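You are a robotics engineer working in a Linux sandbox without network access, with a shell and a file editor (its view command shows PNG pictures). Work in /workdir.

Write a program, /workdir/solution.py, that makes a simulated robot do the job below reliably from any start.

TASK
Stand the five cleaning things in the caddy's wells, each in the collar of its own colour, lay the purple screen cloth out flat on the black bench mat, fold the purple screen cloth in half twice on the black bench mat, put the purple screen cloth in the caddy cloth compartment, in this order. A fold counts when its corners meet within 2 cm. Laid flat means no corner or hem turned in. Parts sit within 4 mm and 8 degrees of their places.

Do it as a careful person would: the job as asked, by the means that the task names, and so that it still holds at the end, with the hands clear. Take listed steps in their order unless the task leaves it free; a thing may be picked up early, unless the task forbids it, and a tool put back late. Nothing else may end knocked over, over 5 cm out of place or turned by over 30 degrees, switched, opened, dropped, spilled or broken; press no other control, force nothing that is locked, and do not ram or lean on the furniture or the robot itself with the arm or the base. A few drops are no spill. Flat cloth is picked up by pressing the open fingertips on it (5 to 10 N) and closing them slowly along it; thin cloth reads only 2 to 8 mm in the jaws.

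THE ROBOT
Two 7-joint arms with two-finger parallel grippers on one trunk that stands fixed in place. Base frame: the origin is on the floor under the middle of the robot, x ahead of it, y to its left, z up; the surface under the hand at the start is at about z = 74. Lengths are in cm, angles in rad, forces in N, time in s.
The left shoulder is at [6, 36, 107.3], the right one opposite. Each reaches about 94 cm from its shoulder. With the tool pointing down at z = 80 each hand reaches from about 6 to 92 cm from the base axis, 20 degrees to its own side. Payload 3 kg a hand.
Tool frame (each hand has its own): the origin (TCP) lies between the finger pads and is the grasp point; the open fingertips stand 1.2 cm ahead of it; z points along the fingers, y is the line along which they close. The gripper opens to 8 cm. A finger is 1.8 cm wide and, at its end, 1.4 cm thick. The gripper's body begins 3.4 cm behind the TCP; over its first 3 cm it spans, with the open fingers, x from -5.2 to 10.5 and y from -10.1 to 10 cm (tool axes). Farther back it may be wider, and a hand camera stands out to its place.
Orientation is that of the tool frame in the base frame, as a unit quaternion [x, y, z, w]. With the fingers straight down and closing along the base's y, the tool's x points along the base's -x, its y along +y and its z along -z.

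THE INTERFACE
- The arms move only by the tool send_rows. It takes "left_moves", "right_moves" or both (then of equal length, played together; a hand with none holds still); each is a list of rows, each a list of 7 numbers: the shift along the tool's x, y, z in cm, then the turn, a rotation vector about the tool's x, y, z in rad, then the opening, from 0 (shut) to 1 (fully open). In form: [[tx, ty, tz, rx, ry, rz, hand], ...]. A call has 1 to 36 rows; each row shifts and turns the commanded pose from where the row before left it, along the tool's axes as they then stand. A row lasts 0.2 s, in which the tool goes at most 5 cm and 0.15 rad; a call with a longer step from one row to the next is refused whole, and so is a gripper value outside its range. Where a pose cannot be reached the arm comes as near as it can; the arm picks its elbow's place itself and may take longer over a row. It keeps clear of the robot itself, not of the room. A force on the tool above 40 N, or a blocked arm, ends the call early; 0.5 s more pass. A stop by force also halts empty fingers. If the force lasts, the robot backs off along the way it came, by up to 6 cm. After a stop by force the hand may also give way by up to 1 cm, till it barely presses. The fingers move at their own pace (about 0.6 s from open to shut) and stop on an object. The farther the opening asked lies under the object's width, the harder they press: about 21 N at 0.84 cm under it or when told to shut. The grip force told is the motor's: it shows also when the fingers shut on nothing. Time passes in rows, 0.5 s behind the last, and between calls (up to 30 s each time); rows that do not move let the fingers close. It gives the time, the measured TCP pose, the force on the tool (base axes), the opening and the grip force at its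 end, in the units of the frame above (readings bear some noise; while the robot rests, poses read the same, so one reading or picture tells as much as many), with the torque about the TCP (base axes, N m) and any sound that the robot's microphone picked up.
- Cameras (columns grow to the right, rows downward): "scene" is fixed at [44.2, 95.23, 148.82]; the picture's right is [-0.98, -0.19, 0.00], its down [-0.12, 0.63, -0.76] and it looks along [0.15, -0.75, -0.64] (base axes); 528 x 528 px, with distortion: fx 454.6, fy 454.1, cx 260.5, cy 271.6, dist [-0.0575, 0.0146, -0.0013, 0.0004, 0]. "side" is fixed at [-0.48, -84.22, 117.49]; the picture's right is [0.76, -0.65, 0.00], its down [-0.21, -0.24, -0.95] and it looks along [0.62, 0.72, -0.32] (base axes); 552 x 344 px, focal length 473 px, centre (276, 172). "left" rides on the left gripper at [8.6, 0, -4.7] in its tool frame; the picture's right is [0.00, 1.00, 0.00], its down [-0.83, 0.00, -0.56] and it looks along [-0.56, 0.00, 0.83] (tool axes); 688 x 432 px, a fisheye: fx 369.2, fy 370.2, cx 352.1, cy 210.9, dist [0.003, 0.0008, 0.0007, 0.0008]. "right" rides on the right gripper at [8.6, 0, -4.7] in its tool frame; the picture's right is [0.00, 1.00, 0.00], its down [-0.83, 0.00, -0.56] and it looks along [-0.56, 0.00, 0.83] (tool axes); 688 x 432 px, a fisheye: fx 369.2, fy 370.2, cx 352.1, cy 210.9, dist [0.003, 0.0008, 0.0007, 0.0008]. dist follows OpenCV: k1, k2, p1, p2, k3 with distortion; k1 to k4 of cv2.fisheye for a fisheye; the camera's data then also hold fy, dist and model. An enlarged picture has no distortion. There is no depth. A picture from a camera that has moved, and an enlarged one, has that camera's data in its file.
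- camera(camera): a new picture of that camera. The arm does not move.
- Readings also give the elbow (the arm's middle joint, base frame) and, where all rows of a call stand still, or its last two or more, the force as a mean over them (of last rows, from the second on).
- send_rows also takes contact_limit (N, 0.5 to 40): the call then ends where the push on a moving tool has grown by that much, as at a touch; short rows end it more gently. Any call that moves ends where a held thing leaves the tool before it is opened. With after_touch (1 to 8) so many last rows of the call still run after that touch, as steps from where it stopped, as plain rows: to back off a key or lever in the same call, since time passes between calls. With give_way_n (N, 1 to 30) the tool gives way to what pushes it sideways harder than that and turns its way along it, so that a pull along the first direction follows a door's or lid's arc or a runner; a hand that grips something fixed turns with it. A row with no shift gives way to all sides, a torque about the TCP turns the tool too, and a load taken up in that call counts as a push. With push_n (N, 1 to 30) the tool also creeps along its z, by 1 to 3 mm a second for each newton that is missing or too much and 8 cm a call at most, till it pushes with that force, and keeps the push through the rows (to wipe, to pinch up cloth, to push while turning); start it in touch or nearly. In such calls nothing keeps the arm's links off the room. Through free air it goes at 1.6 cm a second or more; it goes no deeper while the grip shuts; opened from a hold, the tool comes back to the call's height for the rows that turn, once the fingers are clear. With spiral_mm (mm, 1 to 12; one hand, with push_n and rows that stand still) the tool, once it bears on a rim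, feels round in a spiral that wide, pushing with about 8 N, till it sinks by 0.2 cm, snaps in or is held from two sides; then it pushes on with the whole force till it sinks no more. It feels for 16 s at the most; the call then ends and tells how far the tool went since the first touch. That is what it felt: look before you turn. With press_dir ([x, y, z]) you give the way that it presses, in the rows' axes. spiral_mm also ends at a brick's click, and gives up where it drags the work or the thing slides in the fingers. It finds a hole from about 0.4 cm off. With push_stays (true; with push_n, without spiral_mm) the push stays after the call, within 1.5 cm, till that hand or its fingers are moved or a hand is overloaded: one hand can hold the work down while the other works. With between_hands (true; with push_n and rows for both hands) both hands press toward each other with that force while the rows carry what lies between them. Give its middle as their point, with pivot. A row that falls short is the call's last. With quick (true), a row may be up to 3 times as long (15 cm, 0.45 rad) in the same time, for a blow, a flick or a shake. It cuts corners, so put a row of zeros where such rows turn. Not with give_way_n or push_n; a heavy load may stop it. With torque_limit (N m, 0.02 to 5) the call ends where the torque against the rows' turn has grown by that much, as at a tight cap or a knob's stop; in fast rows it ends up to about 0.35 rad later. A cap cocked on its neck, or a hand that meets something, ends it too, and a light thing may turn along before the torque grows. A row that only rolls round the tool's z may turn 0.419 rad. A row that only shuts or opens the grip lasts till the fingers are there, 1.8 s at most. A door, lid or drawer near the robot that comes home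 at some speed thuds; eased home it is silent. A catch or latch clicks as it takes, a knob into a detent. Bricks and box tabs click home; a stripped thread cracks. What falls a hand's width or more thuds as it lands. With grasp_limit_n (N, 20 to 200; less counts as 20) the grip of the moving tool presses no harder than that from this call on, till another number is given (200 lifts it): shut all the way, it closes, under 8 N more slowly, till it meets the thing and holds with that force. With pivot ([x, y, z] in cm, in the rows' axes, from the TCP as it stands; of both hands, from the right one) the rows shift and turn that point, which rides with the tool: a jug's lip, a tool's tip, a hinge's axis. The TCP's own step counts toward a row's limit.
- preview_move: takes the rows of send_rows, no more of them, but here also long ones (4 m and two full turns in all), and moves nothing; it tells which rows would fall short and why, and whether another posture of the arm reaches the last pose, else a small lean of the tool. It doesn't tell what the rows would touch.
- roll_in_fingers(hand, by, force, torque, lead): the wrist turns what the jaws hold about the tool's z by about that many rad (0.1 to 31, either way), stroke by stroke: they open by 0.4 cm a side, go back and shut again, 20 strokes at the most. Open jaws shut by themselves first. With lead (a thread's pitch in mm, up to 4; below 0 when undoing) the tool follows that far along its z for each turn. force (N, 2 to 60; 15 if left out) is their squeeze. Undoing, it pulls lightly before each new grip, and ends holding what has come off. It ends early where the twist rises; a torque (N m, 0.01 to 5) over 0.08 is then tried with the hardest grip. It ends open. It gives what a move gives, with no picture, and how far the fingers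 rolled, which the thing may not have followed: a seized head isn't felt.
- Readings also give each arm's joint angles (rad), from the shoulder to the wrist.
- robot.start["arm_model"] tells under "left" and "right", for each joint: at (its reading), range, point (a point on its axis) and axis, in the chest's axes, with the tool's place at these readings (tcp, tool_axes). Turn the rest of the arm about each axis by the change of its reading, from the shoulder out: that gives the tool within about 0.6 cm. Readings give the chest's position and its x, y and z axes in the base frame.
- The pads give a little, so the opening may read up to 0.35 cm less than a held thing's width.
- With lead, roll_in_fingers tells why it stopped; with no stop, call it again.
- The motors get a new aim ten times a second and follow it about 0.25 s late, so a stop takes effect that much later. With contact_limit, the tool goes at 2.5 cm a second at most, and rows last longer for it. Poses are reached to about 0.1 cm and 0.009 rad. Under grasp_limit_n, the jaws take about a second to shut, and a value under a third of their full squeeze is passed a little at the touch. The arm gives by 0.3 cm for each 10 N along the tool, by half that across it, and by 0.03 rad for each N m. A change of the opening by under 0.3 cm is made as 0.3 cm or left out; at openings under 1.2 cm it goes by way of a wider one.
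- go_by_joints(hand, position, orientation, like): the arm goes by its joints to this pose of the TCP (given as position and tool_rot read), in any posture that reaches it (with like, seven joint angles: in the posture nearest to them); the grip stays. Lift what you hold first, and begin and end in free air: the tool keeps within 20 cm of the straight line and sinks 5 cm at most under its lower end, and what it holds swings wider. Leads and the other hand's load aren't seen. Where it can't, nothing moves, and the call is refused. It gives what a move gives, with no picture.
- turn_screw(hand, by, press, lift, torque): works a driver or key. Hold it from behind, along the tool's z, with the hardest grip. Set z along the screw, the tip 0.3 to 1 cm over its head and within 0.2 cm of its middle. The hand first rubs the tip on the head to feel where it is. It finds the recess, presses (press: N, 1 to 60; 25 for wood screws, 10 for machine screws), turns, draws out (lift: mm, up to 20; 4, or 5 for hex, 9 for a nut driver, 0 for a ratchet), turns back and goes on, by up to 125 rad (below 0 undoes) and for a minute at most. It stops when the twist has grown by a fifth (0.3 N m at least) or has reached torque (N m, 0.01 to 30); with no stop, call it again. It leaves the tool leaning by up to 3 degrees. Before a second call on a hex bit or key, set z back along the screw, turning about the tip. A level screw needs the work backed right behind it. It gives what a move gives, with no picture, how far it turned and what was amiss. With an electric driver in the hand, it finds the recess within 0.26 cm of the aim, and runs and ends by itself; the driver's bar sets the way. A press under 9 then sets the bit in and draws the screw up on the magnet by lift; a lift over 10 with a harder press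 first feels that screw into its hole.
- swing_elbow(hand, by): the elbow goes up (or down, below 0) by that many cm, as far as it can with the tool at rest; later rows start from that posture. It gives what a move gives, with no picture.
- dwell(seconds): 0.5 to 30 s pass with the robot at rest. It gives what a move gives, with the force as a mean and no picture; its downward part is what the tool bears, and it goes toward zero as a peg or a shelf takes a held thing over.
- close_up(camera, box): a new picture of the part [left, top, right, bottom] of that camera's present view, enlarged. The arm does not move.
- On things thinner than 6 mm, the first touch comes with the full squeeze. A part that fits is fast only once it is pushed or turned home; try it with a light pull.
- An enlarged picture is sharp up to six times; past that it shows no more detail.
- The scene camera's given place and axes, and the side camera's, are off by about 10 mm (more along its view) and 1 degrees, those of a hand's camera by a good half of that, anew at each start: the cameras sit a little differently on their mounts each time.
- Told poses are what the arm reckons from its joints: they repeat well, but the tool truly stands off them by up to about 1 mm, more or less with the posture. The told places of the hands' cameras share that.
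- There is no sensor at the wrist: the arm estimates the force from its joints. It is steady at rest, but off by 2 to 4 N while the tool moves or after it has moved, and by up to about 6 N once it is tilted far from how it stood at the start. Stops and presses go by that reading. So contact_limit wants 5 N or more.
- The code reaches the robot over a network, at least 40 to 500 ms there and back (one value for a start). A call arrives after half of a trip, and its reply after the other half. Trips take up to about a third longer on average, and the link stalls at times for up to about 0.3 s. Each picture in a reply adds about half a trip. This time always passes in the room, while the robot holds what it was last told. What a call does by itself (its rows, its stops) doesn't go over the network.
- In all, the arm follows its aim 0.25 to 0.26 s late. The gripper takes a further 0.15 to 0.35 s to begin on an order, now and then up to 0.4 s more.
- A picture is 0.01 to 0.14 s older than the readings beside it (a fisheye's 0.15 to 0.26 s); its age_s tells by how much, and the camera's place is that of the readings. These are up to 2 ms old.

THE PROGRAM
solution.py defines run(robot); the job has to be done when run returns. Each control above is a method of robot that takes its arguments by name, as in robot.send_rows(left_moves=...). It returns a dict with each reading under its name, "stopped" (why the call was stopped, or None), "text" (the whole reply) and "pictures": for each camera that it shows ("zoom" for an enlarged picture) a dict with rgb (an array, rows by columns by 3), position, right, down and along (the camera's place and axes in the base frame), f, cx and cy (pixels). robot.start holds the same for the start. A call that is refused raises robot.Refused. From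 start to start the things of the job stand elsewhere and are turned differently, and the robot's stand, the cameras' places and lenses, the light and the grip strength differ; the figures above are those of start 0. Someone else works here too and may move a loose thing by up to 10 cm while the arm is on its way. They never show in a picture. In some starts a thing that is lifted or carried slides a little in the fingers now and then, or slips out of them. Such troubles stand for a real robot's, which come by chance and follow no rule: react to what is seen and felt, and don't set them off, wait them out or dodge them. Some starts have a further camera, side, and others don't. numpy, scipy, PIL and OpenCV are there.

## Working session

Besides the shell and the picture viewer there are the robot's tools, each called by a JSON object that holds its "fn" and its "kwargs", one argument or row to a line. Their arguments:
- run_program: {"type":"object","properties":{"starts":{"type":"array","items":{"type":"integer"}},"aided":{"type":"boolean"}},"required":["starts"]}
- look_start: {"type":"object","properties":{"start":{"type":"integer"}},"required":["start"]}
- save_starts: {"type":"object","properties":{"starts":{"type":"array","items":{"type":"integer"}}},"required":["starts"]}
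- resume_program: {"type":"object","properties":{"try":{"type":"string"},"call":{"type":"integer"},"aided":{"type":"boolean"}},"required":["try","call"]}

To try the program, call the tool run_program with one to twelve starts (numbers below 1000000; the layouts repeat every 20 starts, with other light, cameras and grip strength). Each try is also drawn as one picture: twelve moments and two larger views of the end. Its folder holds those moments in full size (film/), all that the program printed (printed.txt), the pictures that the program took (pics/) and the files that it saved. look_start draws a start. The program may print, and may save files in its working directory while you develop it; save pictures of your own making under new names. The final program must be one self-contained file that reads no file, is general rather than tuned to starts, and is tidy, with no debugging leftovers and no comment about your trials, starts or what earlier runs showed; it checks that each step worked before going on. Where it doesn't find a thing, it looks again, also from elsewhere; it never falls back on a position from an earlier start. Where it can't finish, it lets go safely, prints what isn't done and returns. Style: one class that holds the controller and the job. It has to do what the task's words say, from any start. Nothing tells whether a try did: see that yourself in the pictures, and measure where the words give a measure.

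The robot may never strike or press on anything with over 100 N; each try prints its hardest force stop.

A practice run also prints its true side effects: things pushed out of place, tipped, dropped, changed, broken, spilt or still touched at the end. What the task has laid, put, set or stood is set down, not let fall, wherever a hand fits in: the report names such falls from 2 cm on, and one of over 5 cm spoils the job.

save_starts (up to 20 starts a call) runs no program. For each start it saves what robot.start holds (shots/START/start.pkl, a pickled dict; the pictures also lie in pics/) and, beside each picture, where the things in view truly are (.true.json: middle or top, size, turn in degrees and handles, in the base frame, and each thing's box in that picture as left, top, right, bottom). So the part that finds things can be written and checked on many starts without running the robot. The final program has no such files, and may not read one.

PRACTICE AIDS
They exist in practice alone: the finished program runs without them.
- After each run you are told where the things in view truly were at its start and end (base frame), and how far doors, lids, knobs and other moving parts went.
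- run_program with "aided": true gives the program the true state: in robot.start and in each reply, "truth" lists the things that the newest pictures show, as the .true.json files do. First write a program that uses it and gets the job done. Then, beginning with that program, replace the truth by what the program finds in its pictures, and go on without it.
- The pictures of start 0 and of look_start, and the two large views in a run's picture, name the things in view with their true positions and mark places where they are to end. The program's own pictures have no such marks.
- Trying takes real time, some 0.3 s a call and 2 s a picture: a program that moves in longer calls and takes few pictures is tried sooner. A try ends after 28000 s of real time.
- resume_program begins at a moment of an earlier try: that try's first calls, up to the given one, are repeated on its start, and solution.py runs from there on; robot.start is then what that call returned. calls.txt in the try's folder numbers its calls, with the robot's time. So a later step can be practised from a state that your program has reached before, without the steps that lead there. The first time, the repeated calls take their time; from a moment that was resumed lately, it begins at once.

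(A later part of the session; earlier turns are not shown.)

```bash
cd /workdir && cat src/70_cloth.py
```

```text
    # ------------------------------------------------------------------ handling the cloth

    def spot(self, depth, across=0.0, height=BENCH):
        """A point at a depth from the bench's front edge, across from the lane that both hands reach well."""
        return self.at_height(self.on_mat(depth - FRONT, np.clip(-self.mat[1] - 2, -8.0, 4.0) + across), height)

    def leaning(self, yaw, lean, toward):
        """The stance at a yaw in which the fingers lean toward a bearing."""
        return (yaw, *(lean * self.heading(toward - yaw)))

    def pose_at(self, hand, position, yaw):
        """A position with the stance at this yaw that leans least and still reaches it."""
        stances = [self.leaning(yaw, lean, self.azimuth(hand, position)) for lean in (0, 4, -4, 8, -8, 12, -12, 16, 20)]
        return np.array(position, float), next((s for s in stances if self.reaches(hand, position, s, 0.7)), stances[0])

    def can_pinch(self, hand, point):
        return self.reaches(hand, self.at_height(point, BENCH + TIP), (self.azimuth(hand, point), 0), 0.5)

    def overlook(self, hand, point, height=40.0):
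        """The cloth's outline, seen from nearly straight above a point, or None."""
        for pitch in (-25, -15, -5, 5, 15):
            sight = self.heading(pitch + 27)
            eye = self.at_height(point, BENCH) + height * np.array([-sight[1], 0, sight[0]])
            position = eye - self.tool(0, pitch) @ [8.6, 0, -4.7]
            if self.reaches(hand, position, (0, pitch), 1.0):
                break
        self.travel(hand, position, (0, pitch), 0.2)
        return self.cloth_shape([self.look(hand)])

    def find_cloth(self, height=46.0):
        """The cloth's outline, looked for first where it was left and then all over the bench."""
        for place in (self.cloth_place, self.spot(21), self.on_mat(-3, -41), self.on_mat(-3, 35)):
            shape = None
            for _ in range(0 if place is None else 3):
                hand = "left" if place[1] > self.spot(21, 6)[1] else "right"
                self.use(hand)
                shape = self.overlook(hand, place, height)
                if not shape or shape.sure.mean() > 0.99:
                    break
                place, height = shape.middle, 46.0
            if shape:
                self.cloth_place = shape.middle
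                return shape
        raise Unfinished("the cloth was not found")

    def has_cloth(self, *hands):
        return all(0.07 < self.width(hand) < 1.5 and self.opening[hand] == 0 for hand in hands)

    def apart(self):
        return float(np.linalg.norm(self.position("left") - self.position("right")))

    def hover(self, poses, gap):
        """Bring one or both hands over their poses; two of them turn before they come near each other."""
        if len(poses) == 2:
            self.move(**{h: [(self.at_height(p, 92.0) + [0, SIDE[h] * max(17 - abs(p[1] - self.spot(0)[1]), 0), 0], s, gap / 8)]
                         for h, (p, s) in poses.items()})
        self.move(**{h: [(self.at_height(p, 89.0), s, gap / 8)] for h, (p, s) in poses.items()})

    def touch(self, poses, gap, force):
        """Set the fingertips of one or both hands, gap apart, down on the cloth."""
        self.move(step=2.0, **{h: [(self.at_height(p, BENCH + 4.8), s, gap / 8)] for h, (p, s) in poses.items()})
        self.check(all(self.arrived(h, self.at_height(p, BENCH + 4.8), s, 0.6) for h, (p, s) in poses.items()),
                   "a hand did not reach the cloth")
        self.move(step=0.8, options={"contact_limit": 8}, **{h: [(self.at_height(p, BENCH + TIP + 0.65),)] for h, (p, _) in poses.items()})
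        self.send({h: [[0.0] * 6 + [gap / 8]] * 2 for h in poses}, push_n=force)

    def gather(self, hands, gap, end, force, toward=(0.0, 0.0)):
        """Close the pressed fingertips slowly from gap to end; the finger on the side `toward` stays in place."""
        for _ in range(3):
            gaps = np.r_[gap, np.arange(gap - 0.4, max(end, 1.3), -0.4), [g for g in (0.9, 0.45) if end < g < gap], [end] * 4]
            ways = {h: self.at_height(toward, 0.0) @ self.orientation(h) / 2 for h in hands}
            rows = {h: [[*(ways[h] * shut).tolist(), 0.0, 0.0, 0.0, g / 8] for g, shut in zip(gaps, -np.diff(np.r_[gap, gaps]))]
                    for h in hands}
            if not self.send(rows, push_n=force):
                return
            gap = max(end, *(self.width(h) for h in hands))

    def pinch(self, poses, gap, force=7, toward=(0.0, 0.0)):
        """Pinch up the cloth with one or both hands; returns whether they hold it."""
        self.touch(poses, gap, force)
        self.gather(poses, gap, 0.0, force, toward)
        self.move(step=0.6, rest=1, **{h: [(self.position(h) + 1.2 * UP, None, 0.0)] for h in poses})
        if self.has_cloth(*poses):
            return True
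        self.release(*poses)
        return False

    def lift_off(self, *hands):
        self.move(step=2.0, **{h: [(self.at_height(self.position(h), max(89.0, self.position(h)[2])),)] for h in hands})

    def release(self, *hands, gap=4.0):
        """Open the fingers where they are and lift them off."""
        self.move(rest=3, **{h: [(None, None, gap / 8)] for h in hands})
        self.lift_off(*hands)

    def take(self, hand, corner, hem, along=1.3, across=3.2, gap=4.0):
        """Pinch the cloth at a corner, a little along one of its hems, closing along the other."""
        for attempt in range(3):
            yaw = self.easy_yaw(hand, corner.tip, self.bearing(corner.edges[hem]))
            if not -185 < SIDE[hand] * (yaw - self.azimuth(hand, corner.tip)) < 95:
                yaw -= 180 * np.sign(yaw)
            self.travel(hand, *self.pose_at(hand, self.at_height(corner.tip, 89.0), yaw), 0.2)
            shape = self.cloth_shape([self.look(hand)])
            self.check(shape and cdist([corner.tip], shape.points).min() < 2.0, "the cloth's corner was not where it had been seen")
            corner = min((c for c in shape.corners if np.linalg.norm(c.tip - corner.tip) < 2.5), key=lambda c: c.flaw, default=corner)
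            yaw += self.wrap(self.bearing(corner.edges[hem]) - yaw, 180)
            point = corner.tip + (along + 0.3 * attempt) * corner.edges[hem] + (across + 0.5 * attempt) * corner.edges[1 - hem]
            if self.pinch({hand: self.pose_at(hand, self.at_height(point, BENCH + 2), yaw)}, gap + 0.8 * attempt):
                return
        raise Unfinished("the cloth's corner could not be pinched")

    def tow(self, step=2.5, **paths):
        """Lead the held cloth along a path for each hand."""
        self.check(not self.move(step=step, rest=1, **paths) and self.has_cloth(*paths), "the cloth was lost on the way")

    def lead(self, hand, points, yaw, step=2.5):
        """Lead the cloth with one hand through points given as (depth, across, height)."""
        self.tow(step, **{hand: [self.pose_at(hand, self.spot(*point), yaw) for point in points]})

    def lead_both(self, points, apart, yaws=(-90, 90), step=2.5):
        """The same with both hands side by side; the points are for the middle between them."""
        self.tow(step, **{hand: [self.pose_at(hand, self.spot(depth, across + SIDE[hand] * apart / 2, height), yaw)
                                 for depth, across, height in points] for hand, yaw in zip(HANDS, yaws)})

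    def pause(self):
        """Let the hanging cloth come to rest."""
        self.call("dwell", seconds=1.5)

    def stretch(self, most):
        """Draw the hands apart until the cloth between them is taut; returns how far apart they are."""
        self.go("left", self.position("left") + [0, max(most - self.apart(), 0.1), 0], step=0.25, options={"contact_limit": 5})
        return self.apart()

    def let_down(self):
        """Lower whatever cloth the hands still hold onto the mat, let go, and take the hands away."""
        hands = [hand for hand in HANDS if self.has_cloth(hand)]
        if hands:
            middle = np.mean([self.position(hand) for hand in hands], axis=0)
            if middle[2] > 80 or middle[0] < self.spot(3)[0]:
                goal = self.spot(18, 0, 78.5)
                shifts = [self.at_height(goal, max(middle[2], 86.0)) - middle, goal - middle]
                self.move(step=2.5, **{hand: [(self.position(hand) + shift,) for shift in shifts] for hand in hands})
                self.cloth_place = goal[:2]
            self.release(*hands)
        self.part()

    def part(self):
        """Lift both hands and take them to their own sides."""
        self.lift_off(*HANDS)
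        if self.apart() < 34:
            self.move(**{h: [(self.position(h) + [0, SIDE[h] * 14, 3],)] for h in HANDS})

    # ------------------------------------------------------------------ laying the cloth out

    def toss(self, shape, attempt):
        """Take the cloth up at one place and trail it out on the mat, so that the corner farthest from there lies free."""
        reach = shape.points - shape.middle
        farthest = np.argmax(np.linalg.norm(reach, axis=1)) + attempt * len(reach) // 4
        point = shape.middle + reach[farthest % len(reach)] * (0.45 if shape.area > 420 else 0.2 if attempt else 0.0)
        hand = "right" if self.can_pinch("right", point) else "left"
        self.use(hand)
        pose = self.pose_at(hand, self.at_height(point, BENCH + 3.5), 0)
        self.travel(hand, self.at_height(pose[0], 90.0), pose[1], 0.75)
        self.go(hand, pose[0], step=1.0, options={"contact_limit": 6})
        self.move(rest=3, **{hand: [(None, None, 0.0)]})
        self.check(self.has_cloth(hand) or self.pinch({hand: pose}, 5.0), "the cloth could not be taken up")
        self.cloth_place = self.spot(19, -6)[:2]
        start = -34 if hand == "right" else -10
        self.tow(3.0, **{hand: [self.pose_at(hand, point, 0) for point in (self.at_height(pose[0], 112.0), self.spot(19, start, 114.0))]})
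        self.pause()
        self.lead(hand, [(19, start, 106.0), (19, 5, 80.0), (19, 11, 78.0)], 0, 3.0)
        self.release(hand)

    def free_corner(self, hand, point, way):
        shape = self.overlook(hand, point)
        self.check(shape, "the cloth was not where it had been laid")
        return self.trailing(shape, self.heading(way))

    def hold_across(self):
        """Get two opposite corners into the hands: trailed by one, the cloth shows the other at its end."""
        self.use("right")
        self.take("right", self.free_corner("right", self.spot(21, -10), -90), 1)
        self.cloth_place = self.spot(17, -16)[:2]
        across = self.position("right")[1] - self.spot(0)[1]
        self.lead("right", [(19, across / 2, 100.0), (17, 7, 121.0)], 135, 3.5)
        self.pause()
        self.lead("right", [(17, 7, 118.5), (17, -2, 114.5), (17, -12, 109.0), (17, -35, 83.0), (17, -42, 77.5)], 135, 3.0)
        corner = self.free_corner("left", self.spot(17, -6), 90)
        self.check(np.linalg.norm(corner.tip - self.position("right")[:2]) > 28.0, "the opposite corner did not lie free")
        self.take("left", corner, 1, 1.5, 6.5)

    def hold_along(self):
        """Trail the cloth by its diagonal, which shows a third corner, and move the left hand to that one."""
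        yaws = (self.stance("left")[0] + self.wrap(-45 - self.stance("left")[0], 180), 135)
        near = max(4.0, 36.0 - self.spot(0)[0])
        self.cloth_place = self.spot(near + 18)[:2]
        self.lead_both([(17, -10, 96.0), (near + 4, -1, 103.0)], np.clip(self.apart() - 4, 24, 28), yaws, 3.0)
        apart = self.stretch(40.0) - 1.2
        self.check(apart > 31.0, "the cloth was not held by opposite corners")
        self.pause()
        self.lead_both([(near + depth, -1, height) for depth, height in ((0, 102.0), (0, 98.5), (6, 95.5), (11, 91.5), (23, 80.0), (27, 78.0))],
                       apart, yaws)
        self.release("left")
        self.go("right", None, self.leaning(135, 24, 80))
        corner = self.free_corner("left", self.spot(near + 14), 195)
        hem = self.position("right")[:2] - corner.tip
        self.check(21 < np.linalg.norm(hem) < 32, "no neighbouring corner lay free")
        self.take("left", corner, int(np.argmax(corner.edges @ hem)))

    def take_hem(self, ends):
        """Take two neighbouring corners, one in each hand, and turn the hem between them across the bench."""
        self.use("right")
        for hand, corner, other in (("right", ends[1], ends[0]), ("left", ends[0], ends[1])):
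            self.take(hand, corner, int(np.argmax(corner.edges @ (other.tip - corner.tip))))
        line, middle = self.bearing(ends[0].tip - ends[1].tip), (self.position("left") + self.position("right")) / 2
        middles = np.linspace(self.at_height(middle, 92.0), self.spot(22, 0, 98.0), 6)
        self.tow_pair([self.pair(middle, turned, 25.0, 0, (12, 12)) for middle, turned in zip(middles, np.linspace(line, 90, 6))], 2.5)

    def lay(self):
        """Lay the cloth down toward the robot. Where enough of it lies on the mat, the hem that was held
        is let go over the bench's edge, where it unfolds."""
        self.cloth_place = self.spot(19)[:2]
        self.lead_both([(22, 0, 98.0), (20, 0, 109.0)], np.clip(self.apart() - 2, 21, 22), step=3.0)
        apart = self.stretch(28.5) - 0.7
        self.check(apart > 22.0, "the cloth was not held by the ends of a hem")
        self.pause()
        self.lead_both([(34, 0, 109.0), (34, 0, 105.5), (27, 0, 102.0), (21, 0, 97.5), (6, 0, 82.0)], apart, step=2.0)
        view = self.look("left")
        band = [self.spot(depth, across) for depth in (17, 18, 19) for across in range(-9, 10)]
        self.check(np.mean(self.sample(self.coloured(view, PURPLE), self.project(view, band))) > 0.7, "the cloth did not hang open")
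        self.lead_both([(5, 0, 81.0), (-3, 0, 77.5)], apart, step=2.0)
        self.release(*HANDS)
        self.use("right")
        shape = self.overlook("right", self.spot(15), 42.0)
        self.check(shape, "the cloth was not where it had been laid")
        self.draw_back(self.rectangle(shape))

    def draw_back(self, box):
        """Press on the cloth's far side and slide it back from the bench's edge onto the mat, which smooths it."""
        points = ndimage.gaussian_filter1d(box.shape.points, 2, axis=0, mode="wrap")
        places = {h: points[np.argmax(points @ [1.0, SIDE[h]])] - [2.4, SIDE[h] * 2.8] for h in HANDS}
        spread = places["left"] - places["right"]
        if spread[1] < 22.5 or abs(spread[0]) > 8:
            far = np.median(points[points[:, 0] > points[:, 0].max() - 2], axis=0)
            places = {"left" if far[1] > self.spot(0)[1] else "right": far + 4 * self.unit(box.shape.middle - far)}
            self.use(*places)
        poses = {h: self.pose_at(h, self.at_height(place, BENCH + 2), -SIDE[h] * 30) for h, place in places.items()}
        self.hover(poses, 0.0)
        self.touch(poses, 0.0, 6.5)
        goals = {h: self.pose_at(h, [self.spot(35.0)[0], *self.position(h)[1:]], -SIDE[h] * 30) for h in poses}
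        self.move(step=0.7, rest=1, options={"push_n": 6.5}, **{h: [goal] for h, goal in goals.items()})
        self.part()
        self.cloth_place = self.spot(22)[:2]

    def smooth(self, box):
        """Brush the corners that are curled in outward with a shut fingertip."""
        for tip in box.tips[box.gaps > 0.75]:
            hand, out = "left" if tip[1] > box.middle[1] else "right", self.unit(tip - box.middle)
            yaw = self.wrap(self.bearing(out) + SIDE[hand] * 20, 180) - SIDE[hand] * 20
            end, stance = self.pose_at(hand, self.at_height(tip, BENCH + TIP + 0.4), yaw)
            start = end - 7.0 * self.at_height(out, 0.0)
            self.use(hand)
            self.travel(hand, start + 3 * UP, stance, 0.0)
            self.move(step=0.4, rest=2, options={"contact_limit": 8}, **{hand: [(start,), (end,)]})
            self.lift_off(hand)
```

```bash
cd /workdir && cat src/80_fold.py src/90_run.py; cat harness.py; cat exp1.py; cat dev.py
```

```text
    # ------------------------------------------------------------------ folding and stowing the cloth

    def pair(self, middle, line, apart, lean=0.0, splay=(0.0, 0.0)):
        """Poses of two hands that hold a fold whose line runs from the right hand to the left one. Both lean
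        their fingers by lean to the left of that line, and by splay toward each other."""
        return {h: (middle + SIDE[h] * apart / 2 * self.at_height(self.heading(line), 0.0),
                    (line - 90 - SIDE[h] * 90, pitch, -SIDE[h] * lean)) for h, pitch in zip(HANDS, splay)}

    def tow_pair(self, pairs, step=1.5):
        self.tow(step, **{h: [pair[h] for pair in pairs] for h in HANDS})

    def withdraw(self):
        """Let go of a fold and draw the fingers out along it before they are lifted, so that they take nothing along."""
        line = self.unit(self.position("left") - self.position("right"))
        self.move(rest=3, **{h: [(self.position(h) + 0.3 * UP, None, 3.0 / 8)] for h in HANDS})
        self.move(step=1.0, **{h: [(self.position(h) + SIDE[h] * 3.5 * line + UP,)] for h in HANDS})
        self.lift_off(*HANDS)

    def fold_once(self, box):
        """Lift the flat cloth by the line across its middle and draw it, doubled, over the bench's edge onto the mat."""
        line = self.bearing(box.leftward)
        poses = {h: (self.side(box, SIDE[h] * box.leftward) - SIDE[h] * 2.0 * box.leftward, (line - 90 - SIDE[h] * 90, 0, 0))
                 for h in HANDS}
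        self.hover(poses, 4.5)
        self.check(self.pinch(poses, 4.5), "the cloth's sides could not be pinched")
        apart, middle = self.apart(), (self.position("left") + self.position("right")) / 2
        self.tow_pair([self.pair(self.at_height(middle, 93.0), line, apart)])
        self.draw_over_edge(apart)

    def draw_over_edge(self, apart, splay=(0.0, 0.0)):
        """Draw a hanging fold over the bench's edge onto the mat, so that its own weight keeps both halves smooth."""
        way = ((-3, 93.0, 10), (-3, 83.0, 12), (5, 77.5, 12), (9, 76.3, 22), (21.5, 76.0, 22))
        self.tow_pair([self.pair(self.spot(depth, 0, height), self.mat[2] + 90, apart, lean, splay) for depth, height, lean in way])
        self.withdraw()
        self.cloth_place = self.spot(15)[:2]

    def bare_lower_hem(self, box):
        """Ruck up the upper layer behind the open hem until a strip of the lower one is bare, as a pinch holds
        only the layer that it stands on. Returns the place for that pinch."""
        hem, line = self.side(box, -box.inward), self.bearing(box.inward)
        self.use("right")
        for ruck in (2.4, 2.9, 3.3):
            poses = {"right": (hem + 4.1 * box.inward, (line + 90, 0, 0))}
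            self.hover(poses, 4.5)
            self.touch(poses, 4.5, 5)
            self.gather(poses, 4.5, 4.5 - ruck, 5, box.inward)
            self.move(step=1.5, rest=2, right=[(self.at_height(self.position("right"), 83.0),), (self.at_height(hem + 4 * box.inward, 83.0), (line, 18))])
            lower, upper = self.hems(self.look("right"), hem, box.inward)
            hem = hem + lower * box.inward
            if upper - lower > 1.1:
                break
        self.lift_off("right")
        return hem + 0.9 * box.inward

    def fold_again(self, box):
        """Lift the folded strip by the line across its middle and draw it, doubled again, onto the mat."""
        line = self.bearing(box.inward)
        poses = {"left": (self.side(box, box.inward) - 1.3 * box.inward, (line - 180, 10, 0)),
                 "right": (self.bare_lower_hem(box), (line, 18, 0))}
        self.hover(poses, 4.5)
        self.check(self.pinch(poses, 4.5), "the folded cloth could not be pinched")
        apart, middle = self.apart(), (self.position("left") + self.position("right")) / 2
        self.tow_pair([self.pair(self.at_height(middle, 93.0), turned, apart, 0, (10, 15)) for turned in np.linspace(line + 10, 90, 9)])
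        self.draw_over_edge(apart, (10, 15))
        self.part()

    def in_compartment(self, across, height):
        return self.at_height(self.placed(self.caddy, COMPARTMENT, across), height)

    def grip_roll(self, place, lean):
        """Pinch the packet's last fold, leaning so that one finger runs on the mat and the other stands on the cloth."""
        shape = self.overlook("left", place, 30.0)
        self.check(shape and self.form(self.rectangle(shape), 1.0) == 3, "the packet no longer lay as it was left")
        box = self.rectangle(shape)
        poses = {"left": (self.side(box, box.inward) + (lean / 15 - 0.7) * box.inward, (self.bearing(box.inward) - 90, 0, -lean))}
        self.hover(poses, 4.0)
        return self.pinch(poses, 4.0, 7, -box.inward)

    def stow(self, box):
        """Grip the packet by its last fold and trail it round, over the caddy's wall, into the compartment."""
        self.locate_caddy()
        self.check(any(self.grip_roll(box.middle, lean) for lean in (8, 13, 5, 10)), "the packet could not be gripped")
        start, yaw = self.position("left"), self.caddy[2]
        bend = [(self.at_height(start + [ahead, aside, 0], height), (yaw + turned - 90, 0, -12))
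                for ahead, aside, height, turned in ((1.5, 0, 79.0, 0), (4, 2, 80.0, 22), (5, 6, 80.5, 48), (4.5, 11, 81.0, 72))]
        run = [(self.in_compartment(across, height), (yaw, 0, -12)) for across, height in ((-14, 81.3), (-8, 82.0), (2, 79.0), (7.3, 77.0))]
        self.tow(1.2, left=bend + run)
        self.go("left", self.in_compartment(6.5, 77.0), None, 0.2, rest=3)
        self.lift_off("left")
        self.cloth_place = self.in_compartment(0, BENCH)[:2]

    def shown(self, box, slack):
        """How many of the cloth's steps look done."""
        if self.within([*self.in_compartment(0, BENCH)[:2], self.caddy[2]], box.shape.points, 10.2).all():
            return 4 if 15.0 < box.size.min() and box.size.max() < 19.0 and box.filled > 0.85 else 0
        return self.form(box, slack) if self.within(self.mat, box.shape.points, MAT / 2 + 0.2).all() else 0

    def next_step(self, box, tried):
        """The step that follows from how the cloth lies, or None where it has to be laid out anew."""
        flat = self.form(box, 1.5) == 1
        if box.shape.points[:, 0].min() < self.spot(2.8 if flat else 0.8)[0] and tried.count(self.draw_back) < 2:
            return self.draw_back
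        if flat and box.gaps.max() > (0.8, 1.1, np.inf)[tried.count(self.smooth)]:
            return self.smooth
        step = (None, self.fold_once, self.fold_again, self.stow)[self.stage]
        return step if tried.count(step) < 2 else None

    def spread(self, shape, attempt):
        """Lay the cloth out: by a whole hem where one shows, but not at every attempt; else from the start."""
        ends = self.hem_ends(shape) if attempt % 4 != 3 and shape.area > 560 else None
        if ends:
            self.take_hem(ends)
        else:
            self.toss(shape, attempt)
            self.hold_across()
            self.hold_along()
        self.lay()

    def do_cloth(self):
        """Look at the cloth and do what follows from how it lies, until it is stowed."""
        attempts, tried, step = 0, [], None
        while True:
            box = self.rectangle(self.find_cloth(34.0 if step in (self.fold_once, self.fold_again, self.stow) else 46.0))
            shown = self.shown(box, 0.1 * max(attempts - 4, 0))
            self.stage = shown if shown <= self.stage + 1 else 0
            if self.stage == len(CLOTH_STEPS):
                return
            step = self.next_step(box, tried)
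            self.check(step or attempts < 14, "the cloth did not come to lie as it should")
            try:
                if step:
                    tried.append(step)
                    step(box)
                else:
                    attempts, tried, self.stage = attempts + 1, [], 0
                    self.spread(box.shape, attempts - 1)
            except Unfinished as trouble:
                print(f"Trying again, as {trouble}.")
                self.let_down()

    # ------------------------------------------------------------------ the job

    def work(self):
        self.survey()
        self.find_things()
        self.stock_caddy()
        self.cloth_place = self.heap[:, :2].mean(0) if len(self.heap) else None
        self.do_cloth()
        self.heap = np.zeros((0, 3))
        self.locate_caddy()
        self.stock_caddy()
        for hand in HANDS:
            self.park(hand)

    def give_up(self, trouble):
        """Tell what is not done, put down whatever is held and take the hands away."""
        undone = [f"stand the {name} in its well" for name in THINGS if name not in self.stocked] + list(CLOTH_STEPS[self.stage:])
        print(f"Stopped because {trouble}. Not done: {'; '.join(undone) or 'the last look at the caddy'}.")
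        try:
            if self.held and self.holding(self.held.hand, self.held):
                self.set_down(self.held.hand, self.held)
            self.let_down()
            for hand in HANDS:
                self.park(hand)
        except Unfinished as further:
            print(f"The hands could not be taken away: {further}.")


def run(robot):
    job = Job(robot)
    try:
        job.work()
    except Unfinished as trouble:
        job.give_up(trouble)

# ---- dev harness
import pickle, time, sys
class Dev(Job):
    def __init__(s, robot):
        s.logf = open('log.txt', 'w'); s.k = 0; s.calls = 0
        robot.start.setdefault('arm_model', pickle.load(open('/workdir/shots/0/start.pkl', 'rb'))['arm_model'])
        super().__init__(robot)
    def restore(s, path):
        d = pickle.load(open('/workdir/runs/' + path + '.pkl', 'rb'))
        s.mount, s.mat, s.balance, s.caddy = d['mount'], d['mat'], d['balance'], d['caddy']
        for h in HANDS:
            if s.width(h) < 0.6: s.opening[h] = 0.0
    def log(s, *a):
        a = [np.round(x, 2).tolist() if isinstance(x, np.ndarray) and x.dtype != object else round(float(x), 2) if isinstance(x, (float, np.floating)) else x for x in a]
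        print(f"[{s.calls} t{s.state['time']:.0f}]", *a, file=s.logf, flush=True)
    def call(s, name, **kw):
        s.calls += 1
        if s.state['time'] > getattr(s, 'cap', 1250): raise KeyError('time cap')
        r = super().call(name, **kw)
        if r.get('stopped') and 'as much as was asked' not in r['stopped']: s.log('STOP', r['stopped'][:130])
        odd = [l[:160] for l in r['text'].split('\n') if 'short' in l]
        if odd and name != 'preview_move': s.log('NOTE', odd)
        return r
    def look(s, camera, name=None):
        return s.keep(super().look(camera), camera, name)
    def zoom(s, camera, box, name):
        return s.keep(s.view(camera, s.call('close_up', camera=camera, box=box)['pictures']['zoom']), camera, name)
    def snap(s, name, centre=None, half=26, camera='scene'):
        if not hasattr(s, 'fixed'): s.fixed = {}
        if camera not in s.fixed: s.fixed[camera] = Job.look(s, camera)
        v = s.fixed[camera]; c = s.spot(21, 0, 78.0) if centre is None else np.array(centre, float)
        u = s.project(v, c); r = half * v.focal[0] / np.linalg.norm(c - v.origin)
        H, W = v.rgb.shape[:2]
        s.zoom(camera, [int(max(0, u[0] - r)), int(max(0, u[1] - r * .63)), int(min(W, u[0] + r)), int(min(H, u[1] + r * .63))], name)
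    def keep(s, v, camera, name):
        d = dict(vars(v)); d['state'] = {k: x for k, x in s.state.items() if k not in ('pictures', 'text', 'arm_model')}
        d['mount'] = {h: m.copy() for h, m in s.mount.items()}; d['mat'] = s.mat; d['balance'] = s.balance; d['caddy'] = s.caddy
        rgb = d.pop('rgb'); d['png'] = cv2.imencode('.png', rgb)[1]
        d['call'] = s.calls
        pickle.dump(d, open((name or f'v{s.calls:03d}_{camera}') + '.pkl', 'wb'))
        return v
    def truth(s, key):
        for t in s.state.get('truth', []):
            if key in t['name']: return t
    def cl(s, tag=''):
        t = s.truth('purple')
        if t: s.log('   cloth', tag, t['own_corners'], t.get('lies_open'), t.get('top_z')); return np.array(t['own_corners'])
    def st(s, tag=''):
        s.log(tag, *[x for h in HANDS for x in (h[0], s.position(h), s.width(h), s.force(h))])
    def pose_truth(s, name):
        t = s.truth(name)
        return t and (t['centre'], t['tilt'])
    def pick(s, hand, name, stance):
        f = s.seen[name].foot; up = s.seen[name].standing
        r = super().pick(hand, name, stance)
        s.log('PICK', hand, name[:3], 'up' if up else 'LYING', np.round(stance), f, '->', r and 'ok', 'w', s.width(hand), '' if r else s.pose_truth(name))
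        return r
    def check_grip(s, hand, held, view):
        f0 = held.foot.copy(); r = super().check_grip(hand, held, view)
        ax = s.orientation(hand); foot = s.position(hand) + ax @ held.foot; axis = ax @ held.axis
        t = s.truth(held.name); c = foot + axis * THINGS[held.name].shape[-1][0] / 2
        if not r or np.linalg.norm(held.foot - f0) > 0.4 or (t and np.linalg.norm(c - t['centre']) > 0.25):
            s.log('  grip', r, 'moved', held.foot - f0, 'axis', axis, 'centre', c, 'w', s.width(hand), s.pose_truth(held.name))
        return r
    def fit_caddy(s, view, *a):
        c = s.caddy; r = super().fit_caddy(view, *a)
        if not r or (not a and np.linalg.norm(s.well(THINGS['green polish jar']) - s.well(THINGS['green polish jar'], c)) > 0.2): s.log('  caddy', r, s.caddy)
        return r
    def lower(s, hand, held, level, step):
        r = super().lower(hand, held, level, step)
        if r > level + 0.75: s.log('  lower', level, 'reached', r, s.force(hand))
        return r
    def carry(s, hand, held, route, stance):
        r = super().carry(hand, held, route, stance)
        if not r: s.log('  CARRY LOST', held.name, s.position(hand), s.width(hand))
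        return r
    def insert(s, held):
        r = super().insert(held); s.log('INSERT', held.name[:3], r); return r
    def seated(s, view, thing):
        r = super().seated(view, thing)
        if not r: s.log('NOT SEATED', thing.hue)
        return r
    def search(s, name, near):
        if name not in s.seen: s.log('SEARCH', name[:3])
        return super().search(name, near)
    def shape_log(s, tag, sh):
        s.log(tag, 'area', round(sh.area), [(np.round(c.tip, 1).tolist(), round(c.angle), round(float(c.flaw), 1)) for c in sh.corners if c.flaw < 3.5]); s.cl()
def tb():
    import traceback
    return ' | '.join(l.strip() for l in traceback.format_exc().split('\n')[-8:] if '~' not in l and '^' not in l)[-420:]
def traced(name, after=None):
    def f(s, *a, **k):
        r = getattr(Job, name)(s, *a, **k)
        if after: after(s, r, *a)
        return r
    setattr(Dev, name, f)

def corner_error(s, tip):
    t = s.truth('purple')
    return t and round(float(np.linalg.norm(np.array(t['own_corners'])[:, :2] - tip, axis=1).min()), 1)
def brief(s):
    t = s.truth('purple')
    if not t: return ''
    c = np.array(t['own_corners']); d = np.linalg.norm(c[:, None] - c, axis=2)
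    return f"open {t.get('lies_open')} top {t.get('top_z')} d {np.round(np.sort(d[np.triu_indices(4, 1)]), 1).tolist()} z {c[:, 2].max()}"
def _has(s, *hands):
    r = Job.has_cloth(s, *hands)
    import inspect
    if inspect.stack()[1].function == 'pinch' and (not r or inspect.stack()[2].function != 'take'):
        s.log('pinch ok' if r else 'pinch FAILED', *[x for h in hands for x in (h[0], s.width(h), s.state[h + '_gripper_force'])])
    return r
Dev.has_cloth = _has
traced('trailing', lambda s, r, sh, d: s.log('  trailing', np.round(r.tip, 1).tolist(), round(r.angle), round(float(r.flaw), 1), 'dist', round(float(np.linalg.norm(r.tip - s.position('right')[:2])), 1), 'err', corner_error(s, r.tip)))
traced('stretch', lambda s, r, *a: s.log('  stretch', r, s.width('left'), s.width('right')))
def lowest(s):
    t = s.truth('purple')
    return t and np.round(np.sort(s.position('right')[2] - np.array(t['own_corners'])[:, 2])).astype(int).tolist()
def layered(s, tag, origin=None):
    # corners [outer-bottom, inner-bottom, inner-top, outer-top] as (along line, ahead, z), relative to the inner-bottom one
    t = s.truth('purple')
    if t and getattr(s, 'order', None) is not None:
        c = np.array(t['own_corners'])[s.order]
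        s.log('  LAY4', tag, ' '.join('(%.1f %.1f %.1f)' % tuple(p) for p in c[[0, 2, 3]] - c[1]), 'max %.1f' % cdist(c, c).max())
def _fold_again(s, box):
    t = s.truth('purple'); s.order = None
    if t:
        c = np.array(t['own_corners']); k = np.argsort(c[:, 1]); r, l = k[:2], k[2:]
        s.order = [*r[np.argsort(-c[r, 2])], *l[np.argsort(c[l, 2])]]; layered(s, 'strip')
    Job.fold_again(s, box); s.log('FOLD_AGAIN done')
def _withdraw(s):
    if s.apart() < 20: layered(s, 'held'); s.log('   widths', s.width('left'), s.width('right'), s.state['left_gripper_force'], s.state['right_gripper_force'])
    Job.withdraw(s)
Dev.withdraw = _withdraw
def _box(s, r, sh):
    if sh is getattr(s, 'lastshape', None): return
    s.lastshape = sh
    s.log('BOX', s.form(r), 'at', np.round(r.middle, 1), 'size', np.round(r.size, 1), 'fill', r.filled, 'gaps', np.round(r.gaps.ravel(), 1), '|', brief(s))
    if r.size.max() < 19: layered(s, 'box')
traced('rectangle', _box)
for _n in ('toss', 'hold_across', 'hold_along', 'smooth', 'take_hem', 'lay', 'draw_back', 'fold_once', 'fold_again', 'stow', 'stock_caddy'):
    traced(_n, lambda s, r, *a, _n=_n: s.log(_n.upper(), 'done'))
Dev.fold_again = _fold_again
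def _check(s, condition, trouble):
    if not condition: s.log('TROUBLE', trouble)
    Job.check(condition, trouble)
Dev.check = _check
def print(*a, **k):
    import builtins
    if 'file' in k: builtins.print(*a, **k)
def runno():
    import os
    return int(os.path.basename(os.getcwd())[:3])
def startno():
    import os
    return int(os.getcwd().split('start')[-1].split('_')[0])

def _hems(s, r, *a):
    s.log('  HEMS lower', float(r[0]), 'bare', float(r[1] - r[0])); layered(s, 'rucked')
traced('hems', _hems)
for _n in ('turn', 'set_down'):
    traced(_n, lambda s, r, hand, held, _n=_n: s.log(_n.upper(), held.name[:3], s.stance(hand), s.width(hand), s.pose_truth(held.name)))
traced('give_up', lambda s, r, t: s.log('GAVE UP', t))
def run(robot):
    j = Dev(robot); n = startno(); j.cap = 1400
    try:
        j.work(); j.log('DONE')
    except Unfinished as e:
        j.log(tb()); j.cap = 9999; j.give_up(e)
    except Exception as e:
        j.log(tb())
    j.log('END')
import sys, glob, pickle, json, time, numpy as np
def source(): return ''.join(open(f).read() for f in sorted(glob.glob('/workdir/src/*.py')))
def load():
    src=source(); open('/workdir/_job.py','w').write(src)
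    import importlib, _job
    importlib.reload(_job); return _job
class Fake:
    def __init__(s,i): s.start=pickle.load(open(f'/workdir/shots/{i}/start.pkl','rb'))
def truth0(i):
    d={}
    for f in glob.glob(f'/workdir/shots/{i}/pics/*.true.json'):
        for o in json.load(open(f))['things']: d[o['name']]=o
    return d
def build(exp):
    open('/workdir/solution.py','w').write(source().split('\ndef run(robot)')[0]+open('/workdir/harness.py').read()+'\n'+open(exp).read())
from types import SimpleNamespace
import cv2, os
from PIL import Image
def loadview(path):
    d=pickle.load(open(path,'rb'))
    if d.get('png') is not None: d['rgb']=cv2.imdecode(d['png'],cv2.IMREAD_COLOR)
    d.setdefault('gap',8.0)
    return SimpleNamespace(**d)
def runs(n=None):
    al=sorted(glob.glob('/workdir/runs/*'))
    n=n or int(os.path.basename(al[-1])[:3])
    return sorted([d for d in al if int(os.path.basename(d)[:3])==n],key=lambda d:int(d.split('start')[-1].split('_')[0]))
def showv(paths,cols=3,scale=0.7,out='/workdir/v/a.png'):
    from tools import sheet
    paths=[p for p in paths if os.path.exists(p)]
    sheet([loadview(p).rgb for p in paths],cols,out,scale,[p.split('start')[-1].replace('.pkl','') for p in paths])

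def setup(J,d,first='c0'):
    """Job with calibration and white balance from a run's saved views"""
    i=int(d.split('start')[-1].split('_')[0]); j=J.Job(Fake(i%20)); fs=sorted(glob.glob(d+'/*.pkl'),key=os.path.getmtime)
    w=loadview(fs[-1]); j.mount=w.mount; j.mat=w.mat
    if hasattr(w,'balance'): j.balance=w.balance; j.caddy=w.caddy; return j
    for h in J.HANDS:
        view=[v for v in map(loadview,fs[:2]) if v.camera==h][0]
        grid = j.at_height(j.on_mat(*np.meshgrid(np.linspace(-20, 20, 30), np.linspace(-26, 26, 30))), 74)
        pixels = j.project(view, grid); c,r = pixels[j.clear_of_fingers(view, pixels)].astype(int).T
        n = np.median(view.rgb[r,c], axis=0); j.balance[h]=n.mean()/n
    return j
def overlay(j,v,thing,foot,axis,half=50,k=4):
    u=j.project(v,j.outline(v,thing,foot,axis)); c=u.mean(0); half=max(half,0.65*np.ptp(u,axis=0).max()); k=360/(2*half)
    M=np.array([[k,0,(half-c[0])*k],[0,k,(half-c[1])*k]])
    im=cv2.warpAffine(v.rgb,M,(360,360),flags=cv2.INTER_CUBIC)
    p,n,f=j.trace(v,j.tint(v,thing),thing,foot,axis,0.3)
    for a,b,ok in zip(u,p,f):
        cv2.circle(im,tuple(((M@np.r_[a,1])*16).astype(int)),20,(255,255,255),-1,cv2.LINE_AA,4)
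        if ok: cv2.circle(im,tuple(((M@np.r_[b,1])*16).astype(int)),20,(255,0,255),-1,cv2.LINE_AA,4)
    return im
if __name__=='__main__': build(sys.argv[1])
```

```bash
cd /workdir && cp -r src src_ctx10 && python3 seq.py 55 2>&1 | cut -c1-900; cat imperf.py; cat ed.py; cat lg.sh; cat tv2.py
```

```text
start40 | 163:B0(0.19) toss 9/0.2 38/1.1 hold_across s35.2 28/0.4 hold_along s28.3 | 223:B0(0.55) draw_back lay | 235:B0(0.75) toss 18/0.4 39/0.3 hold_across s38.5 30/0.3 hold_along s28.3 | 301:B0(0.77) draw_back lay | 312:B0(1.0) smooth | 320:B0(0.99) smooth | 327:B0(0.99) take_hem s28.5 | 356:B0(0.77) draw_back lay | 368:B0(1.0) smooth | 376:B0(0.98) smooth | 383:B0(0.98) toss 11/0.2 37/1.8 hold_across s36.7 23/0.3 pf hold_along s24.2 !not_hang_open | 458:B0(0.27) toss 10/0.4 38/0.6 hold_across s38.0 29/0.3 hold_along s28.5 | 524:B0(0.76) draw_back lay | 535:B1(0.99) fold_once | 551:B2(0.51)d0.3 fold_again | 578:B3(0.27)d2.1 | 584:B3(0.27)d2.1 stow | 597:B0(0.27) END1401
start41 | 163:B0(0.21) toss 6/0.2 39/0.6 hold_across s38.3 29/0.1 hold_along s28.3 | 223:B0(0.76) draw_back lay | 234:B1(0.98) fold_once | 250:B2(0.51)d0.3 fold_again | 277:B3(0.26)d1.3 | 284:B3(0.26)d1.3 stow | 297:B3(0.26)d1.1 stock_caddy DONE699 END699
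start42 | 163:B0(0.23) toss 3/0.3 LOST 36/1.6 hold_across s36.9 22/0.2 hold_along s22.7 | 223:B0(0.59) draw_back lay | 234:B0(0.74) toss 8/5.0 LOST 38/0.3 hold_across s39.7 25/0.3 hold_along s28.3 | 303:B0(0.78) draw_back lay | 314:B1(0.99) fold_once | 330:B2(0.51)d0.9 fold_again | 357:B3(0.26)d1.3 | 362:B3(0.26)d1.3 stow | 375:B3(0.26)d0.9 stock_caddy DONE956 END956
start43 | 166:B0(0.21) toss 4/0.3 38/0.2 hold_across s39.2 29/0.1 hold_along s28.4 | 227:B0(0.76) draw_back lay | 238:B1(1.0) fold_once | 254:B2(0.51)d0.5 fold_again | 281:B3(0.26)d1.4 | 287:B3(0.26)d1.4 stow | 299:B3(0.26)d0.9 stock_caddy DONE737 END737
start44 | 161:B0(0.18) toss 5/0.2 30/0.3 !not_lie_free | 191:B0(0.28) toss 5/0.3 32/0.7 !not_lie_free | 220:B0(0.33) toss 11/0.4 37/1.9 !had_been_seen | 256:B0(0.41) toss 7/0.3 37/1.4 hold_across s39.0 26/2.9 hold_along s28.6 | 322:B0(0.6) draw_back lay | 334:B0(0.86) draw_back | 346:B0(0.86) draw_back | 358:B0(0.86) toss 7/1.0 36/0.5 hold_across s34.6 20/1.0 !corner_lay_free | 411:B0(0.46) toss 11/0.7 27/8.2 !not_lie_free | 444:B0(0.29) toss 6/1.6 32/0.3 !not_lie_free | 473:B0(0.37) toss 7/1.9 33/0.2 !not_lie_free | 507:B0(0.41) toss 11/1.6 41/0.4 hold_across s35.7 25/0.6 END1400
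start45 | 168:B0(0.23) toss 8/0.5 33/0.5 !not_lie_free | 197:B0(0.34) toss 12/0.3 39/0.7 hold_across s39.0 30/0.4 hold_along s28.3 | 257:B0(0.77) draw_back lay | 269:B1(0.99) fold_once | 285:B2(0.5)d0.4 fold_again | 315:B3(0.25)d1.4 | 321:B3(0.25)d1.4 stow | 333:B3(0.26)d1.3 stock_caddy DONE698 END698
start46 | 264:B0(0.22) toss 14/0.4 39/0.2 hold_across s38.7 30/0.1 hold_along s28.6 | 324:B0(0.76) draw_back lay | 337:B1(1.0) fold_once | 353:B2(0.51)d0.3 fold_again | 381:B3(0.26)d1.1 | 388:B3(0.26)d1.1 stow | 400:B3(0.27)d1.5 stock_caddy DONE882 END882
start47 | 166:B0(0.19) toss 4/0.2 40/0.4 hold_across s39.7 30/0.1 hold_along s28.4 | 226:B0(0.76) draw_back lay | 238:B1(1.0) fold_once | 254:B2(0.5)d0.5 fold_again | 291:B3(0.26)d1.4 | 299:B3(0.26)d1.4 stow | 311:B3(0.27)d1.1 stock_caddy DONE701 END701
start48 | 217:B0(0.2) toss 5/0.6 37/0.2 hold_across s39.1 29/0.2 hold_along s28.3 | 280:B0(0.76) draw_back lay | 291:B1(1.0) fold_once | 307:B2(0.51)d0.4 BLOCK fold_again | 344:B3(0.26)d1.2 | 350:B3(0.26)d1.2 stow | 363:B3(0.25)d0.8 stock_caddy DONE776 END776
start49 | 167:B0(0.16) toss 1/4.0 30/0.4 !not_lie_free | 196:B0(0.33) toss 14/4.5 LOST pf 28/3.9 !not_lie_free | 240:B0(0.34) toss 2/0.3 37/1.9 pf hold_across s36.4 21/1.0 !corner_lay_free | 303:B0(0.47) toss 16/0.2 40/0.2 pf pf pf | 364:B0(0.4) toss 3/0.3 37/0.1 hold_across s36.3 21/0.3 pf hold_along s23.2 !not_hang_open | 439:B0(0.29) toss 12/1.5 34/0.3 hold_across s38.5 25/0.7 hold_along s25.1 | 502:B0(0.57) draw_back lay | 512:B0(0.72) take_hem s28.3 | 539:B0(0.78) draw_back lay | 551:B0(0.99) smooth | 556:B1(1.0) fold_once | 572:B0(0.49) END1401
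start50 | 160:B0(0.25) toss 7/0.7 pf pf pf | 200:B0(0.25) toss 4/0.4 34/1.6 hold_across s34.3 27/0.3 hold_along s26.2 | 261:B0(0.73) draw_back lay | 272:B1(0.98) fold_once | 288:B2(0.51)d0.2 fold_again | 314:B3(0.26)d1.0 | 319:B3(0.26)d1.0 stow | 331:B3(0.26)d0.7 stock_caddy DONE748 END748
start51 | 157:B0(0.24) toss 11/0.2 39/0.3 hold_across s38.9 30/0.1 hold_along s28.5 | 216:B0(0.76) draw_back lay | 227:B1(0.99) pf !not_be_pinched | 243:B0(0.94) smooth | 250:B0(0.94) take_hem s28.4 | 276:B0(0.78) draw_back lay | 287:B1(1.0) fold_once | 304:B2(0.51)d0.3 fold_again | 333:B3(0.27)d1.2 | 341:B3(0.27)d1.2 stow | 353:B3(0.26)d0.9 stock_caddy DONE797 END797
from dev import *
from tools import sheet
import re
J=load(); ims=[];lab=[]; half=22;k=5.6
for n in map(int,sys.argv[1].split(',')):
  for d in runs(n):
    fs={int(re.match(r'v(\d+)',os.path.basename(f)).group(1)):f for f in glob.glob(d+'/v[0-9]*.pkl')}
    LL=open(d+'/log.txt').read().split('\n')
    for pl,l in zip(['']+LL,LL):
        m=re.search(r'BOX 0.*open ([\d.]+)',l)
        if not m or not re.search(sys.argv[2],pl) or not float(sys.argv[3])<float(m[1])<0.96 or len(ims)>=24: continue
        c0=int(l[1:].split()[0]); v=loadview(fs[max(c for c in fs if c<=c0)]); j=J.Job(Fake(0)); j.mount,j.mat,j.balance=v.mount,v.mat,v.balance
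        sh=j.cloth_shape([v]); c=(sh.points.min(0)+sh.points.max(0))/2
        im,seen=j.from_above(v,v.rgb,c-half,c+half,1/k,74.1); im=np.ascontiguousarray(im[::-1,::-1])
        im=np.clip(im*(215/np.percentile(im[...,2],90)),0,255).astype(np.uint8)
        P=lambda p: tuple(int(round(a)) for a in ((c+half-np.array(p[:2]))*k-1)[::-1])
        for t in v.state.get('truth',[]):
            if 'purple' in t['name']:
                for p in t['own_corners']: cv2.circle(im,P(p),4,(0,255,0) if p[2]<75 else (255,255,0),1)
        for q in sh.corners: cv2.putText(im,f'{q.flaw:.1f}',P(q.tip+4*q.inward+[0,2]),0,0.4,(255,255,255),1)
        e=j.hem_ends(sh)
        if e: cv2.line(im,P(e[0].tip),P(e[1].tip),(255,0,0),1); cv2.putText(im,'L',P(e[0].tip),0,0.5,(255,0,0),2)
        ims.append(im); lab.append(f"{n}/{d.split('start')[-1]} {c0} {m[1]}")
sheet(ims,6,'v/a.png',1.0,lab)
import re
def sub(f, a, b, n=1):
    p='/workdir/src/'+f; s=open(p).read(); assert s.count(a)==n,(f,a,s.count(a)); open(p,'w').write(s.replace(a,b))
def between(f, a, b, new):
    p='/workdir/src/'+f; s=open(p).read(); i=s.index(a); k=s.index(b,i+1) if b else len(s); open(p,'w').write(s[:i]+new+s[k:])
#!/bin/bash
# condensed logs of a run
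for d in runs/$1_*; do echo "== $d"; grep -vE "${2:-PICK.*ok|INSERT.*True|^$}" $d/log.txt | cut -c1-200 | tail -n ${3:-25}; done
# top-down maps of views just before log lines that match a regex: tv2.py RUN regex [starts] [max] [px] [half]
from dev import *
from tools import sheet
import re
J=load(); n=int(sys.argv[1]); rx=sys.argv[2]; A=sys.argv[3:]+['-']*4
mx=int(A[1]) if A[1]!='-' else 20; k=float(A[2]) if A[2]!='-' else 5; half=float(A[3]) if A[3]!='-' else 25
ims=[];lab=[]
for d in runs(n):
    st=d.split('start')[-1]
    if A[0]!='-' and st not in A[0].split(','): continue
    fs={int(re.match(r'v(\d+)',os.path.basename(f)).group(1)):f for f in glob.glob(d+'/v[0-9]*.pkl')}
    LL=open(d+'/log.txt').read().split('\n')
    for pl,l in zip(['']+LL,LL):
        if not (re.search(rx.split('>>')[0],pl) and re.search(rx.split('>>')[1],l) if '>>' in rx else re.search(rx,l)) or len(ims)>=mx: continue
        c0=int(l[1:].split()[0]); f=fs[max(c for c in fs if c<=c0)]
        v=loadview(f); j=J.Job(Fake(0)); j.mount,j.mat,j.balance=v.mount,v.mat,v.balance
        sh=j.cloth_shape([v])
        if not sh: continue
        c=(sh.points.min(0)+sh.points.max(0))/2
        im,seen=j.from_above(v,v.rgb,c-half,c+half,1/k,74.1); im=np.ascontiguousarray(im[::-1,::-1])
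        m,_=j.from_above(v,j.coloured(v,J.PURPLE),c-half,c+half,1/k,74.1)
        m=np.percentile(im[...,2][m[::-1,::-1]>0],90); im=np.clip(im*(215/max(m,1)),0,255).astype(np.uint8)
        P=lambda p: tuple(int(round(a)) for a in ((c+half-np.array(p[:2]))*k-1)[::-1])
        for t in v.state.get('truth',[]):
            if 'purple' in t['name']:
                for p in t['own_corners']: cv2.circle(im,P(p),4,(0,255,0) if p[2]<75 else (255,255,0),1)
        mm=re.search(r'trailing \[([-\d.]+), ([-\d.]+)\]',l)
        if mm: cv2.drawMarker(im,P([float(mm.group(1)),float(mm.group(2))]),(255,0,0),0,8,1)
        cv2.drawMarker(im,P(v.state['right_position']),(0,255,255),1,8,1)
        ims.append(im); lab.append(f'{st} {c0}')
sheet(ims,max(1,min(len(ims),int(1500/(2*half*k)))),'v/a.png',1.0,lab)
```

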